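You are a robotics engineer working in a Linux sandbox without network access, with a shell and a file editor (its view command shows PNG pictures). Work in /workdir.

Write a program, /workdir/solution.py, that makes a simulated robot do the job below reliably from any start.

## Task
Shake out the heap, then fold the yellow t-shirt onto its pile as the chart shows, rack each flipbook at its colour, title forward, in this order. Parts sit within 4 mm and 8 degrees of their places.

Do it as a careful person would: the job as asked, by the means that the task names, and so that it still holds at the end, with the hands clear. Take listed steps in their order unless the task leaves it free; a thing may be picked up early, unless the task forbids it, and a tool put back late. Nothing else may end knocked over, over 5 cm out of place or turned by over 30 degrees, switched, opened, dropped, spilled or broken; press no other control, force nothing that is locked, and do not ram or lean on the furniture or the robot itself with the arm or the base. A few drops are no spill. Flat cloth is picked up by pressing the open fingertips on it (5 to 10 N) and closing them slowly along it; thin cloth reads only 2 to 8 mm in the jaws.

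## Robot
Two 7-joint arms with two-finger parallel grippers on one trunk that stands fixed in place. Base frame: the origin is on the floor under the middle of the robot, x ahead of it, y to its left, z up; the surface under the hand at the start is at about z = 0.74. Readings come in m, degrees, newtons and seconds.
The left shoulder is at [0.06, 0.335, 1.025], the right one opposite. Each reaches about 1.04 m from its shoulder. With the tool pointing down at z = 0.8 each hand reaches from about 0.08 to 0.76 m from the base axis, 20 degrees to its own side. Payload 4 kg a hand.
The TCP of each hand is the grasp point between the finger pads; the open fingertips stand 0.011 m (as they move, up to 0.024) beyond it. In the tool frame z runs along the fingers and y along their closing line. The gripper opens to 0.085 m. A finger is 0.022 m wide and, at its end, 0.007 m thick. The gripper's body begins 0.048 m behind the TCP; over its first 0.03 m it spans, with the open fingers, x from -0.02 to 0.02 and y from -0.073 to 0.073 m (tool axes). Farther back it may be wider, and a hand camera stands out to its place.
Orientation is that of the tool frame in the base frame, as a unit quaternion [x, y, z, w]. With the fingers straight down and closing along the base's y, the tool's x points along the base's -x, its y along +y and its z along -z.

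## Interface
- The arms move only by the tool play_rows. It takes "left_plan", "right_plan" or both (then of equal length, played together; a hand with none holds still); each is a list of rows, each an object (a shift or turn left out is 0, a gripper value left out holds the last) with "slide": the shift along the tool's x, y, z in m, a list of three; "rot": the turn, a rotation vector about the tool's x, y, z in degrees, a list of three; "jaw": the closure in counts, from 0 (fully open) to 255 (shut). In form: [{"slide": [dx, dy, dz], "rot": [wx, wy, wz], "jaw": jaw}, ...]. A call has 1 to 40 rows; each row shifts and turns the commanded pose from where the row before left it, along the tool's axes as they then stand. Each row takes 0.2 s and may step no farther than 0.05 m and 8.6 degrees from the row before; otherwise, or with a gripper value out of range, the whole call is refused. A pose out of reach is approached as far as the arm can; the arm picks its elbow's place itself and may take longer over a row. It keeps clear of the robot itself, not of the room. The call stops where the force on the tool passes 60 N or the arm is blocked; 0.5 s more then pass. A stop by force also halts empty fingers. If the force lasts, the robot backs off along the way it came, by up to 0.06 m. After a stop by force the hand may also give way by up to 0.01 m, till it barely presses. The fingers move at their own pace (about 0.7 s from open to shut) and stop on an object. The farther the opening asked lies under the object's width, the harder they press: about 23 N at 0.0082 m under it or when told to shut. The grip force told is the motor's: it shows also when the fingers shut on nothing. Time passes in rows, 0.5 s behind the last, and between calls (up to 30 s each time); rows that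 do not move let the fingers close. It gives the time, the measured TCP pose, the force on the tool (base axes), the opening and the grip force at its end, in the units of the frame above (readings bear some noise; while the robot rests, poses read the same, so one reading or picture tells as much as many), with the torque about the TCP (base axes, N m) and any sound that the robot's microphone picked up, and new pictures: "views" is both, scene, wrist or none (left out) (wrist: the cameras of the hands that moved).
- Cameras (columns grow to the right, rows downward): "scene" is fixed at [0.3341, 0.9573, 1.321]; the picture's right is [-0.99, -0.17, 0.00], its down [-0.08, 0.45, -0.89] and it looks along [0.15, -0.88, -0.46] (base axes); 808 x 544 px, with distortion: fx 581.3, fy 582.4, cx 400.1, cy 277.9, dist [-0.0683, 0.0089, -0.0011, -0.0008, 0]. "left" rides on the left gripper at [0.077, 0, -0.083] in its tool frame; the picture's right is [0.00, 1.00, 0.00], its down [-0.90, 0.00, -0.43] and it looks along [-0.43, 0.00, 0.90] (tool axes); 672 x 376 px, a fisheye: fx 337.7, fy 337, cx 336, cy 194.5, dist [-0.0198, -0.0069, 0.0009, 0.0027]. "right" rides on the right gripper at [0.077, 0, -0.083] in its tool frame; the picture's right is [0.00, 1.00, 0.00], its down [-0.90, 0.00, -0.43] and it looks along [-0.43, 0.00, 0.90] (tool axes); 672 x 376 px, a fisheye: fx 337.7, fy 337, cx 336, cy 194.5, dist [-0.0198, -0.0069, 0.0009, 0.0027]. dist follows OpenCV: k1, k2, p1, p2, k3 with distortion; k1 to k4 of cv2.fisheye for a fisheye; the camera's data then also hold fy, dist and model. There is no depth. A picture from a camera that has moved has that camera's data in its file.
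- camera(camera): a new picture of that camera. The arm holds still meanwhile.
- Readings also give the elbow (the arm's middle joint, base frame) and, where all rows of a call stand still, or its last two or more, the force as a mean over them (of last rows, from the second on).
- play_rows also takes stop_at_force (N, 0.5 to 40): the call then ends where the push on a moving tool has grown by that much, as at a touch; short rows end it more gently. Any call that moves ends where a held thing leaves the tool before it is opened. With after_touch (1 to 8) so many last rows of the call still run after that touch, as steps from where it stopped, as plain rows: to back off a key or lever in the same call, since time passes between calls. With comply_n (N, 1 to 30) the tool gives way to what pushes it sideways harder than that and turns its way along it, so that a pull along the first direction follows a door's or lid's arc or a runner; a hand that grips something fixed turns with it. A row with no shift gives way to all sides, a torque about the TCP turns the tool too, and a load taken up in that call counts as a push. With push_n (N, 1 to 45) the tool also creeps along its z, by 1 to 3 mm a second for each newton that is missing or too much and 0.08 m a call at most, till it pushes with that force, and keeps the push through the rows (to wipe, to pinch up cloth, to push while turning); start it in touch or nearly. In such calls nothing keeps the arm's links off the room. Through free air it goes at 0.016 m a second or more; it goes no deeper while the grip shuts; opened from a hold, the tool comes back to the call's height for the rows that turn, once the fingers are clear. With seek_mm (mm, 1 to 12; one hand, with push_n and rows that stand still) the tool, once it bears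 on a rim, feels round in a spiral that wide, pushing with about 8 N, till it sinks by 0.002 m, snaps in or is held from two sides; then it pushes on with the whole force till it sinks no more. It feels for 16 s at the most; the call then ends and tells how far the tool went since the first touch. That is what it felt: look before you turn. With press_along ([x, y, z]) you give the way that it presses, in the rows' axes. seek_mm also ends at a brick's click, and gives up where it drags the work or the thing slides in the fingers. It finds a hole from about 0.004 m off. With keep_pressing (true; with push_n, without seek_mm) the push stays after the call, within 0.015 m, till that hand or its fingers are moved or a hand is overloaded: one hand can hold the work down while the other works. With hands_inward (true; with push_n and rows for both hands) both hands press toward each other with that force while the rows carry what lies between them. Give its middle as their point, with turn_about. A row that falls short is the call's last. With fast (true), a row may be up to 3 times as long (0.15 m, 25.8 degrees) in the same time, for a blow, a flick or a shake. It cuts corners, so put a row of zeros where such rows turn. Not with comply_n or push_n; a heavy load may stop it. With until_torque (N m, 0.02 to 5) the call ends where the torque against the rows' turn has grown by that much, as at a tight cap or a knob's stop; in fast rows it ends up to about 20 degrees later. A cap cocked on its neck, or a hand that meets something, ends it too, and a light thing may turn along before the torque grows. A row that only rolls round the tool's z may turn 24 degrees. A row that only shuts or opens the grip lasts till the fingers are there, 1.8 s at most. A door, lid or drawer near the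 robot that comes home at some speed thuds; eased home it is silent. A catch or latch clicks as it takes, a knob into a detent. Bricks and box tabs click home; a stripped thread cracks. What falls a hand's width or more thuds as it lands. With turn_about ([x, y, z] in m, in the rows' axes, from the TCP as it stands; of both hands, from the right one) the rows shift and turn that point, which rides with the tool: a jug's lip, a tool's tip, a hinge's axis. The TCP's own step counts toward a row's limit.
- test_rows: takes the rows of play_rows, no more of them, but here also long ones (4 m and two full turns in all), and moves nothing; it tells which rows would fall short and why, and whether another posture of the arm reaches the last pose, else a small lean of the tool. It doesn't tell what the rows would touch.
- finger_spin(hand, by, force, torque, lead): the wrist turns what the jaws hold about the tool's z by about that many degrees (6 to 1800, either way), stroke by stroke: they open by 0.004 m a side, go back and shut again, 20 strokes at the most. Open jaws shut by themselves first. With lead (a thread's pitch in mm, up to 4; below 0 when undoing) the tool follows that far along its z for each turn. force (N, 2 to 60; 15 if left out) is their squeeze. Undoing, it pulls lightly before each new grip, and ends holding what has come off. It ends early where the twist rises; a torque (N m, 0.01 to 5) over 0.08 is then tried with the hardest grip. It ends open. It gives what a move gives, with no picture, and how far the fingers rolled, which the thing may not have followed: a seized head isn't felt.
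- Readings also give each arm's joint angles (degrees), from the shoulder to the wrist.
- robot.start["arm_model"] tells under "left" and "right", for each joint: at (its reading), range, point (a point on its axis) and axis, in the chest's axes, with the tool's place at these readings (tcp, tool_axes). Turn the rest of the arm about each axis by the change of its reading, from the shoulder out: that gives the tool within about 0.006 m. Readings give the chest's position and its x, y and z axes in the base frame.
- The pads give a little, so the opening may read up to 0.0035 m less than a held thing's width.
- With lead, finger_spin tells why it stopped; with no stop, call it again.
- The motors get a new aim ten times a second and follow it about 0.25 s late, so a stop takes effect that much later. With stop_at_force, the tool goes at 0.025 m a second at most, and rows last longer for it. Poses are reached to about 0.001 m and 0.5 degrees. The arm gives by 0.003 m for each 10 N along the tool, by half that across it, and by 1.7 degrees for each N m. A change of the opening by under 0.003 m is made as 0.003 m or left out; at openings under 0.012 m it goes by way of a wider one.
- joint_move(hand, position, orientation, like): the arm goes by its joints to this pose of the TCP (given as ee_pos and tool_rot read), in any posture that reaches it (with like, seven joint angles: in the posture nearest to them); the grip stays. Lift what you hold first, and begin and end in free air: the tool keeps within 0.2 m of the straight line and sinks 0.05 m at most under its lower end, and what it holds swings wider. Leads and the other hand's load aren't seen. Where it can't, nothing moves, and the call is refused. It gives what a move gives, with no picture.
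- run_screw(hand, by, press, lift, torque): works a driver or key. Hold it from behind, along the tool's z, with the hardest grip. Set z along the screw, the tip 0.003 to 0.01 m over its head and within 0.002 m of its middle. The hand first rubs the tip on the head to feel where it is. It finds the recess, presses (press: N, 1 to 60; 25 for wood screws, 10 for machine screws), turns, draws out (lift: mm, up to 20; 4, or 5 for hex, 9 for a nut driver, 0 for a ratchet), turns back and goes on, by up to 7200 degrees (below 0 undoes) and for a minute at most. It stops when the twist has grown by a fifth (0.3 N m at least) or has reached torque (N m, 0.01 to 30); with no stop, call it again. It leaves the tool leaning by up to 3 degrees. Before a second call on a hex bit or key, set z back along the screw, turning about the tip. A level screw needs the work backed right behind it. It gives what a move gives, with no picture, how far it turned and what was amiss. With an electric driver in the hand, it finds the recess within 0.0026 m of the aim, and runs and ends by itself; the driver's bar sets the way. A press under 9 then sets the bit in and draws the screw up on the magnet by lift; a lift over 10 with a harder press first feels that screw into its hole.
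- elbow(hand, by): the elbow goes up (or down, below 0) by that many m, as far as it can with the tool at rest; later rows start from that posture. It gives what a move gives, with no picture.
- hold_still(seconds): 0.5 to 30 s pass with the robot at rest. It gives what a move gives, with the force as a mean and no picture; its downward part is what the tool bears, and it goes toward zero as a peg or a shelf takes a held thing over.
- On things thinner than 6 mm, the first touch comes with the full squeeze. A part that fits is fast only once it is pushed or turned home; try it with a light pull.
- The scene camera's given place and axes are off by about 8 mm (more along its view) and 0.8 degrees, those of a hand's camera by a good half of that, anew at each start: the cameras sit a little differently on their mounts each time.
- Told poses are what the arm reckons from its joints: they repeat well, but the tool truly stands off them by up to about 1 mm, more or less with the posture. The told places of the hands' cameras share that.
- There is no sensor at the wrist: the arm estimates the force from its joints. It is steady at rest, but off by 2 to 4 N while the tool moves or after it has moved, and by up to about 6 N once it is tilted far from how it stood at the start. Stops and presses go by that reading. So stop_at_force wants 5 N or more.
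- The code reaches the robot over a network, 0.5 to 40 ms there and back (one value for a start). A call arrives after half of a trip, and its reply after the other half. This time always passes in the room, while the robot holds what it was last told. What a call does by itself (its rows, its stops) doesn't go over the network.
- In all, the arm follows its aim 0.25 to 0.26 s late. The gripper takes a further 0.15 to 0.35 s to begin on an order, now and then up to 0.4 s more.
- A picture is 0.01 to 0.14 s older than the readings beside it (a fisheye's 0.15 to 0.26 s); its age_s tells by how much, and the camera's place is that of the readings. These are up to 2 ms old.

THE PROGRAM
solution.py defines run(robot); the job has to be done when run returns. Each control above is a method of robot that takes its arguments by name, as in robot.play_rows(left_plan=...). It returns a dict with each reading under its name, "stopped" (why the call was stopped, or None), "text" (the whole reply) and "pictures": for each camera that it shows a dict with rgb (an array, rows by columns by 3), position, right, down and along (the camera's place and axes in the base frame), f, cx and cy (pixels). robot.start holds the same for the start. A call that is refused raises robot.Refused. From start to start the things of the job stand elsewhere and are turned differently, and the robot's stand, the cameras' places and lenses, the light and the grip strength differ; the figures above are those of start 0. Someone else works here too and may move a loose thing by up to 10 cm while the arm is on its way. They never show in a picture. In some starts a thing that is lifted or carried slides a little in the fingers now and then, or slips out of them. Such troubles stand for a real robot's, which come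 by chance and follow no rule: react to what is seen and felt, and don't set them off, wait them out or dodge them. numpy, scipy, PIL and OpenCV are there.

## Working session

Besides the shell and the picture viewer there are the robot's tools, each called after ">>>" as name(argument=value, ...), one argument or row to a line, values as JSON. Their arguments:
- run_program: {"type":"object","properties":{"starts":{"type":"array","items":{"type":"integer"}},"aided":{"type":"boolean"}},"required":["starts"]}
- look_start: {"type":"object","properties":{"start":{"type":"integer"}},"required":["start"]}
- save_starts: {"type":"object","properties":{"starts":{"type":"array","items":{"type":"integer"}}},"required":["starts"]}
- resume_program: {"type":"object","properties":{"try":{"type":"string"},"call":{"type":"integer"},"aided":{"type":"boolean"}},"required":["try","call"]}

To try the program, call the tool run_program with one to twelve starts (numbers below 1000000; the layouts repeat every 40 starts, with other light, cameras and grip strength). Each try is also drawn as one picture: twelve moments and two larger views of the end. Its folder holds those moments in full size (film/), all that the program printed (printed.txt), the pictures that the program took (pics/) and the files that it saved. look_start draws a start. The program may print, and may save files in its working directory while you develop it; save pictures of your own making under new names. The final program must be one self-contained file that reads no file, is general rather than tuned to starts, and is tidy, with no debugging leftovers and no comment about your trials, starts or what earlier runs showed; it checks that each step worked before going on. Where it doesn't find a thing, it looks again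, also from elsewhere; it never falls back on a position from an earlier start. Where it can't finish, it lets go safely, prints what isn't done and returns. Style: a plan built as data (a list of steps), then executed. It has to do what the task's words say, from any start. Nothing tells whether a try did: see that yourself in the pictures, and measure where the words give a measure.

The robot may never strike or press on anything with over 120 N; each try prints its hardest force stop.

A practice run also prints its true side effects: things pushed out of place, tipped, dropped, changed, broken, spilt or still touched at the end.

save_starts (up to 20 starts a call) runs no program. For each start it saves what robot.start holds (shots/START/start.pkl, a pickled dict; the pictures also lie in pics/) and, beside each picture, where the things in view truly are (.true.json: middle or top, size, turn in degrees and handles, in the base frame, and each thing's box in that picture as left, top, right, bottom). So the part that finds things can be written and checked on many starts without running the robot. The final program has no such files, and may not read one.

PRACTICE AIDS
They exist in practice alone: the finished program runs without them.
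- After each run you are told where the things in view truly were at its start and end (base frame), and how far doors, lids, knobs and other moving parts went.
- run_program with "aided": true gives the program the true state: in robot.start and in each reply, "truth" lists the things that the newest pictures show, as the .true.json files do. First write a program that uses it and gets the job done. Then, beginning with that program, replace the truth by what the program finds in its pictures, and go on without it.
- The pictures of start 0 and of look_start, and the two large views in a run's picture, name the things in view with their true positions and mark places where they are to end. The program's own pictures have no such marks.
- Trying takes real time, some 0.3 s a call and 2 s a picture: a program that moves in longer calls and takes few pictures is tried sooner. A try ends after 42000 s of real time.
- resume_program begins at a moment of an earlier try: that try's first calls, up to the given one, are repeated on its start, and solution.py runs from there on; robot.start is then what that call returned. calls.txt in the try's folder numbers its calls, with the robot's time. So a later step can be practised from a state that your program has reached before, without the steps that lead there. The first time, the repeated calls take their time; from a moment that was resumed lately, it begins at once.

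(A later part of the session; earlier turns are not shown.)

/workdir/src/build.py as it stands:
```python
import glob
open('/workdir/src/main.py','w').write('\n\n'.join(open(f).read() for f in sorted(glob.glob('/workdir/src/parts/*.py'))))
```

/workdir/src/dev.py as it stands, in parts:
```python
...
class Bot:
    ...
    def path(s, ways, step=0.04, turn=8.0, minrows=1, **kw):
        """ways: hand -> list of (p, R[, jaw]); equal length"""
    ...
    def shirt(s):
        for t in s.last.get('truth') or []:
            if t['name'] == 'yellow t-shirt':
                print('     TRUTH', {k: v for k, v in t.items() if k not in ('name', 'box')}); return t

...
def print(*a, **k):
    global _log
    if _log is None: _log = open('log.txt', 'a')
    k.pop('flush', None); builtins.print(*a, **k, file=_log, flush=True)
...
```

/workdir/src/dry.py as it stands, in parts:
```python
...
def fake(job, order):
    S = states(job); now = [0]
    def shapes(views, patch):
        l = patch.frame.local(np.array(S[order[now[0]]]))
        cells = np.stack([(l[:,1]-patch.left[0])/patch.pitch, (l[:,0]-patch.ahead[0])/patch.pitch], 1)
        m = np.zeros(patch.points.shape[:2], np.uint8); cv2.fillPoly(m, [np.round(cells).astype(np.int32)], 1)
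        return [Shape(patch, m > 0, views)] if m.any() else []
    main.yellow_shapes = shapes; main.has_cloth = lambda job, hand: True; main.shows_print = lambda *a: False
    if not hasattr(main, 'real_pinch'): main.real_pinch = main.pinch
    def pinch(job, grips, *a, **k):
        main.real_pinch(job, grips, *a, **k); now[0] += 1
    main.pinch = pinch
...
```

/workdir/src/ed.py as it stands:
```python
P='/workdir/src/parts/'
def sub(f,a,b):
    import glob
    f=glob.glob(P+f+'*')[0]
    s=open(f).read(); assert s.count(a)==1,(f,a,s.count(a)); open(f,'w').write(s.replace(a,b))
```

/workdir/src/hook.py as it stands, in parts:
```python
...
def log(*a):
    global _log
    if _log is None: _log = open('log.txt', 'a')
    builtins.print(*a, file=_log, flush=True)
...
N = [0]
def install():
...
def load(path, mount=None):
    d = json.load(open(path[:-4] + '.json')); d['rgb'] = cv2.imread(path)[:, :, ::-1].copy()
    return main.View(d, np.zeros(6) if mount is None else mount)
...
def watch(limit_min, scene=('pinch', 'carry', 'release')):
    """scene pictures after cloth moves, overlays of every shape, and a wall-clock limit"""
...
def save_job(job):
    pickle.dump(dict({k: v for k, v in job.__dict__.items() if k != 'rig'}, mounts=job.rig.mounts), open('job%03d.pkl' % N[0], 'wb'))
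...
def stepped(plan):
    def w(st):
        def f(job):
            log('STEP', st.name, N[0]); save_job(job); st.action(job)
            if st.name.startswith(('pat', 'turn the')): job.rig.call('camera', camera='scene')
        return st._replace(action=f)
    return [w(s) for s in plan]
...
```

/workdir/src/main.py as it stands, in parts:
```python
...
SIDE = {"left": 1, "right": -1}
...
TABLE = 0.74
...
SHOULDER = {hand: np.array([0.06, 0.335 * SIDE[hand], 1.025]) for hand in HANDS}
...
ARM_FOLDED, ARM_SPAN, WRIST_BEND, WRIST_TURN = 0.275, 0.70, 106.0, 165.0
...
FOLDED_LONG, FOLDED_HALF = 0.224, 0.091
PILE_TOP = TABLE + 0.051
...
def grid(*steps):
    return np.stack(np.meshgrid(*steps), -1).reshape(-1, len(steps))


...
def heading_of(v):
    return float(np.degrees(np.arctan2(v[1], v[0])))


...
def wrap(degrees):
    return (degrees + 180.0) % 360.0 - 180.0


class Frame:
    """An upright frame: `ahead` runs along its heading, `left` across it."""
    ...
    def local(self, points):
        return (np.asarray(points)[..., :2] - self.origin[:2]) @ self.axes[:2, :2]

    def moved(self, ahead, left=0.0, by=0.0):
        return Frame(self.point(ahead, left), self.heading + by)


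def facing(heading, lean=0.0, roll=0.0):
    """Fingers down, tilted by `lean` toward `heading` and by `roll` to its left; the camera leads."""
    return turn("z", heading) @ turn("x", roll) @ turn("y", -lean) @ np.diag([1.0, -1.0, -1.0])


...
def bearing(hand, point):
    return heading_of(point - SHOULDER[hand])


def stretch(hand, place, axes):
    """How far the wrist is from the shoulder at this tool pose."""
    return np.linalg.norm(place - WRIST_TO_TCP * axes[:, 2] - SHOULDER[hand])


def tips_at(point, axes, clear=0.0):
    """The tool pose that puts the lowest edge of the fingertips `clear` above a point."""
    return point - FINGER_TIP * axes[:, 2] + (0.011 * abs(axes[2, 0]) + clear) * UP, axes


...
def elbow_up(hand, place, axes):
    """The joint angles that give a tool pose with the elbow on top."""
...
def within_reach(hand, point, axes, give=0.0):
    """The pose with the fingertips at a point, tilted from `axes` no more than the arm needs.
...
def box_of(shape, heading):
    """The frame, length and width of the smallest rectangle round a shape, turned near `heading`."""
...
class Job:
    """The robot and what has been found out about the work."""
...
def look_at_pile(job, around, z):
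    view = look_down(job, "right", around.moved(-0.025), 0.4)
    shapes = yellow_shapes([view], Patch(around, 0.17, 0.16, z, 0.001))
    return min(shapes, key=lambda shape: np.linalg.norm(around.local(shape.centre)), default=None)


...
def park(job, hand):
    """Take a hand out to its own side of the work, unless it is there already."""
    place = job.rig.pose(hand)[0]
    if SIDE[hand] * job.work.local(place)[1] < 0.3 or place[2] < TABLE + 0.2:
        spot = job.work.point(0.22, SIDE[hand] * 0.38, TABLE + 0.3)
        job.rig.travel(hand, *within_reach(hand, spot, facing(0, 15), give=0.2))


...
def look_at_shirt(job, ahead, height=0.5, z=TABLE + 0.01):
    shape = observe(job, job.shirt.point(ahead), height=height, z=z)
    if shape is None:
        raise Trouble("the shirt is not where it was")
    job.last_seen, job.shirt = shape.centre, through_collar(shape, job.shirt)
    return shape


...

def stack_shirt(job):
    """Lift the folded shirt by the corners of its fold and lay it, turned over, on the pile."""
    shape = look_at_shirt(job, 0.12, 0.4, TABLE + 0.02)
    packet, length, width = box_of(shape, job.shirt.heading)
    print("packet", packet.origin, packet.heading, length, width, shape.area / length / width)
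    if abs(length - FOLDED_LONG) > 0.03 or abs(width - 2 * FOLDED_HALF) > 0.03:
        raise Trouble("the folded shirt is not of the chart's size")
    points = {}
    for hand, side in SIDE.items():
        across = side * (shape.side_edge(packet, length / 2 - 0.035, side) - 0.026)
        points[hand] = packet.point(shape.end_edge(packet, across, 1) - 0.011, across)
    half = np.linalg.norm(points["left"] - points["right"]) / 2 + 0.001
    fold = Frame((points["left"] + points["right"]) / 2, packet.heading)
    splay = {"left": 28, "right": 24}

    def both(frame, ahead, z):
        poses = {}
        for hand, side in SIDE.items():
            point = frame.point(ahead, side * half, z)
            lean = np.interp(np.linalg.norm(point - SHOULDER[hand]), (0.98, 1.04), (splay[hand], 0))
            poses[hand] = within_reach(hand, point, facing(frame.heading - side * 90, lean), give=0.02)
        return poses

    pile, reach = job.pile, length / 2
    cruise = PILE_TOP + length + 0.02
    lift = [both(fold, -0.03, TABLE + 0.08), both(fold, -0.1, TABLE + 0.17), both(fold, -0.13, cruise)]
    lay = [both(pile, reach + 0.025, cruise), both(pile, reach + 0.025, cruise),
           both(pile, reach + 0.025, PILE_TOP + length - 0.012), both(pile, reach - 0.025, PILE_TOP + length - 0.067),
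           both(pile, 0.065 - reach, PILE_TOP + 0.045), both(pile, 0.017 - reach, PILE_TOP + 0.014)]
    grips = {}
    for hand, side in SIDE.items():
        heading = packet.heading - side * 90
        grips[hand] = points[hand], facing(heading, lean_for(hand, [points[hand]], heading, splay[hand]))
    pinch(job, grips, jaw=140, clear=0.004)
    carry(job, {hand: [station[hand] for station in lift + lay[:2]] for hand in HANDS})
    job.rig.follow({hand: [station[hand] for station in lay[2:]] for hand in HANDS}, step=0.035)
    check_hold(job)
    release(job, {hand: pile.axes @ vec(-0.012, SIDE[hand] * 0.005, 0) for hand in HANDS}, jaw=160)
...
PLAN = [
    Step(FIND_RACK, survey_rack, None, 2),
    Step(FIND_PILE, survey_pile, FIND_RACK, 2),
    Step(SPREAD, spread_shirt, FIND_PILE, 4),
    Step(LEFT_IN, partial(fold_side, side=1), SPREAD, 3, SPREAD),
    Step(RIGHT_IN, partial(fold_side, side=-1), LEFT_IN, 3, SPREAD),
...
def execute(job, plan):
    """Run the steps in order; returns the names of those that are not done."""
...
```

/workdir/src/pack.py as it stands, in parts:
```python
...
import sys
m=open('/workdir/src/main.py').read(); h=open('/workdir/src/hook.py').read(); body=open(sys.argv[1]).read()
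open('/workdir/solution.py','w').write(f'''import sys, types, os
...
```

```bash
cd /workdir/src && python3 - <<'EOF'
from ed import sub
sub('66','''def stack_shirt(job):
''','''def plumb_pose(hand, point, heading, lean):
    """The pose at a point that lets held cloth hang plumb: its closing line is level where the arm allows."""
    toward = wrap(bearing(hand, point) - heading)
    for share, more in sorted(grid(np.linspace(0, 1, 21), np.arange(0, 84 - lean, 2)) * (abs(toward) < 70),
                              key=lambda change: np.hypot(change[0] * toward, 0.7 * change[1])):
        pose = tips_at(point, facing(heading + share * toward, lean + more))
        if ARM_FOLDED < stretch(hand, *pose) < ARM_SPAN + 0.02 * (lean + more > 70):
            return within_reach(hand, point, pose[1])
    return within_reach(hand, point, facing(heading, lean), give=0.02)


def stack_shirt(job):
''')
sub('66','''    fold = Frame((points["left"] + points["right"]) / 2, packet.heading)
    splay = {"left": 28, "right": 24}

    def both(frame, ahead, z):
        poses = {}
        for hand, side in SIDE.items():
            point = frame.point(ahead, side * half, z)
            lean = np.interp(np.linalg.norm(point - SHOULDER[hand]), (0.98, 1.04), (splay[hand], 0))
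            poses[hand] = within_reach(hand, point, facing(frame.heading - side * 90, lean), give=0.02)
        return poses

    pile, reach = job.pile, length / 2
    cruise = PILE_TOP + length + 0.02
    lift = [both(fold, -0.03, TABLE + 0.08), both(fold, -0.1, TABLE + 0.17), both(fold, -0.13, cruise)]
    lay = [both(pile, reach + 0.025, cruise), both(pile, reach + 0.025, cruise),
           both(pile, reach + 0.025, PILE_TOP + length - 0.012), both(pile, reach - 0.025, PILE_TOP + length - 0.067),
           both(pile, 0.065 - reach, PILE_TOP + 0.045), both(pile, 0.017 - reach, PILE_TOP + 0.014)]
''','''    fold = Frame((points["left"] + points["right"]) / 2, heading_of(points["left"] - points["right"]) - 90)
    splay = {"left": 28, "right": 24}

    def both(frame, ahead, z):
        poses = {}
        for hand, side in SIDE.items():
            point = frame.point(ahead, side * half, z)
            lean = np.interp(np.linalg.norm(point - SHOULDER[hand]), (0.98, 1.04), (splay[hand], 0))
            poses[hand] = plumb_pose(hand, point, frame.heading - side * 90, lean)
        return poses

    pile, reach = job.pile, length / 2
    centred = pile.moved(0.0, -0.7 * np.clip(fold.local(job.shirt.origin)[1], -0.02, 0.02))
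    cruise = PILE_TOP + length + 0.02
    lift = [both(fold, -0.03, TABLE + 0.08), both(fold, -0.1, TABLE + 0.17), both(fold, -0.13, cruise)]
    lay = [both(centred, reach + 0.025, cruise), both(centred, reach + 0.025, cruise),
           both(centred, reach + 0.025, PILE_TOP + length - 0.012),
           both(centred, reach - 0.025, PILE_TOP + length - 0.067),
           both(pile, 0.065 - reach, PILE_TOP + 0.045), both(pile, 0.017 - reach, PILE_TOP + 0.014)]
''')
EOF
python3 build.py; cd ..; python3 - <<'EOF'
import sys,re,glob,pickle; sys.path.insert(0,'/workdir/src')
from hook import *
def desc(p):
    z=p[1][:,2]; return 'head %4.0f lean %3.0f closing tilt %3.0f'%(heading_of(z),np.degrees(np.arccos(-z[2])),np.degrees(np.arcsin(p[1][2,1])))
for s in (51,60,65,71,73,74,77):
    d=f'runs/026_start{s}'; job=pickle.load(open(sorted(glob.glob(d+'/job*.pkl'))[-1],'rb')); pile=job['pile']
    for ahead,z in ((0.134,PILE_TOP+0.24),(0.084,PILE_TOP+0.15),(-0.093,PILE_TOP+0.014)):
        hand='left'; point=pile.point(ahead,0.065,z)
        lean=np.interp(np.linalg.norm(point - SHOULDER[hand]), (0.98, 1.04), (28, 0))
        a=within_reach(hand, point, facing(pile.heading - 90, lean), give=0.02); b=plumb_pose(hand,point,pile.heading-90,lean)
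        print(s,'%.2f'%np.linalg.norm(point - SHOULDER[hand]),desc(a),'|',desc(b),'%.3f'%stretch(hand,*b),np.round(elbow_up(hand,*b)).astype(int))
EOF
```

```text
51 0.90 head  -76 lean  52 closing tilt -14 | head  -80 lean  54 closing tilt   0 0.697 [ 49  56   0  38 -38  43  50]
51 0.88 head  -80 lean  43 closing tilt  -8 | head  -87 lean  44 closing tilt   0 0.699 [ 52  61   0  36 -32  49  50]
51 0.83 head  -90 lean  28 closing tilt   0 | head  -90 lean  28 closing tilt   0 0.664 [ 67  62   0  51 -16  42  32]
60 1.03 head  -53 lean  73 closing tilt -35 | head  -60 lean  77 closing tilt   0 0.719 [ 43  72   0  24 -66  18  69]
60 1.00 head  -63 lean  68 closing tilt -28 | head  -74 lean  71 closing tilt   0 0.720 [ 40  77   0  24 -72  34  81]
60 0.93 head  -78 lean  43 closing tilt  -7 | head  -84 lean  44 closing tilt   0 0.699 [ 52  72   0  36 -37  38  55]
65 0.93 head  -74 lean  56 closing tilt -12 | head  -79 lean  58 closing tilt   0 0.698 [ 52  59   0  37 -40  37  49]
65 0.91 head  -77 lean  47 closing tilt  -8 | head  -82 lean  48 closing tilt   0 0.699 [ 56  62   0  37 -30  40  42]
65 0.89 head  -84 lean  32 closing tilt  -1 | head  -83 lean  30 closing tilt   0 0.700 [71 69  0 36 -8 46 16]
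71 1.01 head  -58 lean  71 closing tilt -36 | head  -64 lean  74 closing tilt   0 0.720 [ 43  71   0  24 -59  24  63]
71 0.99 head  -69 lean  67 closing tilt -27 | head  -79 lean  71 closing tilt   0 0.720 [ 40  77   0  24 -73  38  84]
71 0.91 head  -83 lean  39 closing tilt  -6 | head  -88 lean  40 closing tilt   0 0.700 [ 53  71   0  36 -33  43  54]
73 0.93 head  -73 lean  58 closing tilt -15 | head  -78 lean  60 closing tilt   0 0.697 [ 48  59   0  37 -46  36  55]
73 0.91 head  -76 lean  49 closing tilt -10 | head  -80 lean  48 closing tilt   0 0.700 [ 53  63   0  36 -31  41  43]
73 0.87 head  -86 lean  30 closing tilt  -1 | head  -86 lean  30 closing tilt   0 0.692 [ 67  67   0  40 -14  45  27]
74 1.00 head  -69 lean  70 closing tilt -22 | head  -78 lean  70 closing tilt   0 0.719 [ 51  69   0  24 -56  30  61]
74 0.98 head  -75 lean  62 closing tilt -15 | head  -76 lean  62 closing tilt   0 0.699 [ 56  68   0  37 -50  23  58]
74 0.94 head  -83 lean  42 closing tilt  -4 | head  -86 lean  42 closing tilt   0 0.700 [ 68  72   0  36 -22  33  33]
77 0.52 head  -90 lean  28 closing tilt   0 | head  -90 lean  28 closing tilt   0 0.548 [ 14  21   0  85 -29  69  86]
77 0.48 head  -90 lean  28 closing tilt   0 | head  -90 lean  28 closing tilt   0 0.460 [ 15  21   0 104 -35  53  95]
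77 0.41 head  -99 lean  24 closing tilt   4 | head  -90 lean  82 closing tilt   0 0.278 [ -17   78    0  139  -81   74 -144]
```

```bash
cd /workdir/src && python3 - <<'EOF'
from ed import sub
sub('66','''    for share, more in sorted(grid(np.linspace(0, 1, 21), np.arange(0, 84 - lean, 2)) * (abs(toward) < 70),
                              key=lambda change: np.hypot(change[0] * toward, 0.7 * change[1])):
        pose = tips_at(point, facing(heading + share * toward, lean + more))
        if ARM_FOLDED < stretch(hand, *pose) < ARM_SPAN + 0.02 * (lean + more > 70):
            return within_reach(hand, point, pose[1])
    return within_reach(hand, point, facing(heading, lean), give=0.02)
''','''    changes = grid(np.linspace(0, toward, 21), np.arange(0, 84 - lean, 2)) if abs(toward) < 70 else []
    for by, more in sorted(changes, key=lambda change: np.hypot(change[0], 0.7 * change[1])):
        axes = facing(heading + by, lean + more)
        if stretch(hand, *tips_at(point, axes)) < ARM_SPAN + 0.012 * (lean + more > 70):
            return within_reach(hand, point, axes)
    return within_reach(hand, point, facing(heading, lean), give=0.02)
''')
EOF
python3 build.py; cd ..; python3 - <<'EOF'
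import sys,re,glob,pickle; sys.path.insert(0,'/workdir/src')
from hook import *
def desc(p):
    z=p[1][:,2]; return 'head %4.0f lean %3.0f closing tilt %3.0f'%(heading_of(z),np.degrees(np.arccos(-z[2])),np.degrees(np.arcsin(p[1][2,1])))
for s in (60,74,77):
    d=f'runs/026_start{s}'; job=pickle.load(open(sorted(glob.glob(d+'/job*.pkl'))[-1],'rb')); pile=job['pile']
    for hand,fr,sts in (('left',pile,((0.134,PILE_TOP+0.24),(0.084,PILE_TOP+0.15),(-0.093,PILE_TOP+0.014))),('right',job['shirt'],((0.2,TABLE),(0.17,TABLE+0.08),(0.07,PILE_TOP+0.24)))):
      for ahead,z in sts:
        point=fr.point(ahead,SIDE[hand]*0.065,z)
        lean=np.interp(np.linalg.norm(point - SHOULDER[hand]), (0.98, 1.04), (28 if hand=='left' else 24, 0))
        a=within_reach(hand, point, facing(fr.heading - SIDE[hand]*90, lean), give=0.02); b=plumb_pose(hand,point,fr.heading-SIDE[hand]*90,lean)
        print(s,hand,'%.2f'%np.linalg.norm(point - SHOULDER[hand]),desc(a),'|',desc(b),'%.3f'%stretch(hand,*b),np.round(elbow_up(hand,*b)).astype(int))
EOF
timeout 500 python3 tmp/t6.py 2>&1 | sed 's/\[\[.*\]\]//' | sed "s/('[a-z]*', '[a-z]*<fold_hem'),\? \?//g" | cut -c1-200 | awk '{printf "%s; ", $0} END {print ""}'
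```

```text
60 left 1.03 head  -53 lean  73 closing tilt -35 | head  -54 lean  77 closing tilt   0 0.712 [ 46  70   0  29 -62   9  64]
60 left 1.00 head  -63 lean  68 closing tilt -28 | head  -71 lean  71 closing tilt   0 0.710 [ 42  74   0  31 -78  28  86]
60 left 0.93 head  -78 lean  43 closing tilt  -7 | head  -84 lean  44 closing tilt   0 0.699 [ 52  72   0  36 -37  38  55]
60 right 0.67 head   92 lean  24 closing tilt   0 | head   92 lean  24 closing tilt   0 0.599 [ -1  58   0  72 -30  55 111]
60 right 0.61 head   92 lean  24 closing tilt   0 | head   92 lean  24 closing tilt   0 0.577 [ -1  48   0  77 -28  59 108]
60 right 0.48 head   92 lean  24 closing tilt   0 | head   92 lean  24 closing tilt   0 0.564 [ -2  23   0  81 -24  79  99]
74 left 1.00 head  -69 lean  70 closing tilt -22 | head  -73 lean  70 closing tilt   0 0.710 [ 53  67   0  30 -55  23  60]
74 left 0.98 head  -75 lean  62 closing tilt -15 | head  -76 lean  62 closing tilt   0 0.699 [ 56  68   0  37 -50  23  58]
74 left 0.94 head  -83 lean  42 closing tilt  -4 | head  -86 lean  42 closing tilt   0 0.700 [ 68  72   0  36 -22  33  33]
74 right 0.53 head   88 lean  24 closing tilt   0 | head   88 lean  24 closing tilt   0 0.447 [ -9  45   0 107 -40  39 131]
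74 right 0.47 head   88 lean  24 closing tilt   0 | head   88 lean  24 closing tilt   0 0.429 [-10  33   0 110 -34  46 124]
74 right 0.32 head   88 lean  24 closing tilt   0 | head   88 lean  24 closing tilt   0 0.446 [-12   3   0 107 -24  76 107]
77 left 0.52 head  -90 lean  28 closing tilt   0 | head  -90 lean  28 closing tilt   0 0.548 [ 14  21   0  85 -29  69  86]
77 left 0.48 head  -90 lean  28 closing tilt   0 | head  -90 lean  28 closing tilt   0 0.460 [ 15  21   0 104 -35  53  95]
77 left 0.41 head  -99 lean  24 closing tilt   4 | head  -99 lean  24 closing tilt   4 0.284 [ 29  24   0 138 -67  24 123]
77 right 0.81 head   94 lean  24 closing tilt   0 | head   94 lean  24 closing tilt   0 0.654 [ 50  65   0  55 -24  45  59]
77 right 0.77 head   94 lean  24 closing tilt   0 | head   94 lean  24 closing tilt   0 0.642 [ 52  56   0  59 -21  49  54]
77 right 0.69 head   94 lean  24 closing tilt   0 | head   94 lean  24 closing tilt   0 0.651 [ 59  38   0  56 -15  67  38]
0 ok [0.12, 0.057, 0.01, 0.048, 0.575]  []; 1 ok [0.121, 0.054, 0.01, 0.048, 0.576]  []; 2 ok [0.12, 0.044, 0.01, 0.048, 0.558]  []; 3 ok [0.12, 0.063, 0.01, 0.048, 0.576]  []; 4 ok [0.121, 0.065, 0.01, 0.048, 0.569]  []; 5 ok [0.12, 0.057, 0.01, 0.048, 0.576]  []; 6 ok [0.119, 0.095, 0.01, 0.048, 0.576]  []; 7 ok [0.121, 0.074, 0.01, 0.048, 0.576]  []; 8 ok [0.122, 0.066, 0.01, 0.048, 0.576]  []; 9 ok [0.12, 0.044, 0.01, 0.048, 0.561]  []; 10 ok [0.12, 0.063, 0.01, 0.048, 0.576]  []; 11 ok [0.122, 0.066, 0.01, 0.048, 0.576]  []; 12 ok [0.119, 0.094, 0.01, 0.048, 0.576]  []; 13 ok [0.12, 0.063, 0.01, 0.048, 0.576]  []; 14 ok [0.12, 0.057, 0.01, 0.048, 0.576]  []; 15 ok [0.121, 0.05, 0.01, 0.048, 0.576]  []; 16 ok [0.12, 0.063, 0.01, 0.048, 0.576]  []; 17 ok [0.12, 0.066, 0.01, 0.048, 0.576]  []; 18 turn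 the shirt over onto its pile the left hand cannot reach [ 0.63 -0.66  1.03] [0.144, 0.041, 0.016] ; 19 ok [0.122, 0.056, 0.01, 0.048, 0.574]  []; 20 ok [0.128, 0.054, 0.01, 0.048, 0.573]  []; 21 ok [0.119, 0.061, 0.01, 0.048, 0.565]  []; 22 ok [0.12, 0.077, 0.01, 0.048, 0.567]  []; 23 ok [0.12, 0.063, 0.01, 0.048, 0.576]  []; 24 ok [0.126, 0.053, 0.01, 0.033, 0.373]  []; 25 ok [0.12, 0.047, 0.01, 0.048, 0.556]  []; 26 ok [0.12, 0.057, 0.01, 0.048, 0.576]  []; 27 ok [0.12, 0.066, 0.01, 0.048, 0.576]  []; 28 ok [0.12, 0.052, 0.01, 0.048, 0.575]  []; 29 ok [0.121, 0.049, 0.01, 0.048, 0.574]  []; 30 ok [0.122, 0.066, 0.01, 0.048, 0.576]  []; 31 ok [0.126, 0.064, 0.01, 0.048, 0.575]  []; 32 ok [0.102, 0.097, 0.01, 0.048, 0.576]  []; 33 ok [0.121, 0.055, 0.01, 0.048, 0.546]  []; 34 ok [0.122, 0.069, 0.01, 0.048, 0.544]  []; 35 ok [0.121, 0.06, 0.01, 0.048, 0.576]  []; 36 ok [0.12, 0.063, 0.01, 0.048, 0.576]  []; 37 ok [0.119, 0.034, 0.01, 0.047, 0.31]  []; 38 ok [0.12, 0.063, 0.01, 0.048, 0.576]  []; 39 ok [0.118, 0.077, 0.01, 0.048, 0.543]  []; 
```

```bash
cd /workdir/src && python3 - <<'EOF'
from ed import sub
sub('60','''def survey_pile(job):
''','''def measure_pile(job, pile):
    """The exact frame of the pile that lies about here, or None."""
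    for _ in range(3):
        shape = look_at_pile(job, pile, PILE_TOP - 0.012)
        if shape is None:
            return None
        (pile, length, width), before = box_of(shape, 0.0), pile
        if np.linalg.norm(pile.origin - before.origin) < 0.006:
            break
    print("pile", pile.origin, pile.heading, length, width)
    return pile if abs(length - FOLDED_LONG) < 0.04 and abs(width - 2 * FOLDED_HALF) < 0.04 else None


def survey_pile(job):
''')
sub('60','''        pile = Frame(rough.centre)
        for _ in range(2):
            shape = look_at_pile(job, pile, PILE_TOP - 0.012)
            pile, length, width = box_of(shape, 0.0) if shape else (pile, 0.0, 0.0)
        print("pile", pile.origin, pile.heading, length, width)
        if abs(length - FOLDED_LONG) < 0.04 and abs(width - 2 * FOLDED_HALF) < 0.04:
            job.pile = pile
            job.last_seen = next((other.centre for other in shapes if other is not rough), pile.point(0.3))
''','''        job.pile = measure_pile(job, Frame(rough.centre))
        if job.pile:
            job.last_seen = next((other.centre for other in shapes if other is not rough), job.pile.point(0.3))
''')
sub('66','''    shape = look_at_shirt(job, 0.12, 0.4, TABLE + 0.02)
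    packet''','''    park(job, "left")
    job.pile = measure_pile(job, job.pile) or job.pile
    shape = look_at_shirt(job, 0.12, 0.4, TABLE + 0.02)
    packet''')
sub('90','''        except Trouble as trouble:
''','''        except (Trouble, ValueError, IndexError) as trouble:
''')
EOF
python3 build.py; cd ..; cat > tmp/body_full.py <<'EOF'
def run(robot):
    if '/runs/' not in os.getcwd(): return main.run(robot)
    install(); watch(190); job = Job(robot)
    try: log('UNDONE', execute(job, stepped(PLAN)))
    except Exception: log(traceback.format_exc())
EOF
python3 - <<'EOF'
import re
h=open('/workdir/src/hook.py').read()
h=h.replace("log('STEP', st.name, N[0]); save_job(job); st.action(job)","log('STEP', st.name, N[0]); save_job(job)\n            try: st.action(job)\n            except (ValueError, IndexError): log(traceback.format_exc()); raise")
open('/workdir/src/hook.py','w').write(h)
d=open('/workdir/src/dry.py').read()
d=d.replace("main.yellow_shapes = shapes;","main.measure_pile = lambda job, pile: pile; main.yellow_shapes = shapes;")
open('/workdir/src/dry.py','w').write(d)
EOF
python3 tmp/t6.py 0 20 37 | cut -c1-100; python3 src/pack.py tmp/body_full.py; python3 -c "
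import sys; sys.path.insert(0,'/workdir'); import solution; print('ok')"; python3 -m pyflakes src/main.py 2>&1 | head; cp -r src/parts tmp/parts_029
```

```text
0 ok [0.12, 0.057, 0.01, 0.048, 0.575] [[(-18, 20), (22, 36)], [(22, 20), (-18, 20)]] [('left', 'car
20 ok [0.128, 0.054, 0.01, 0.048, 0.573] [[(-18, 20), (22, 29)], [(-48, 40), (12, 25)]] [('right', '
37 ok [0.119, 0.034, 0.01, 0.047, 0.31] [[(71, 48), (-8, 25)], [(39, 20), (-18, 15)]] [('left', 'car
ok
python3.13: No module named pyflakes
```

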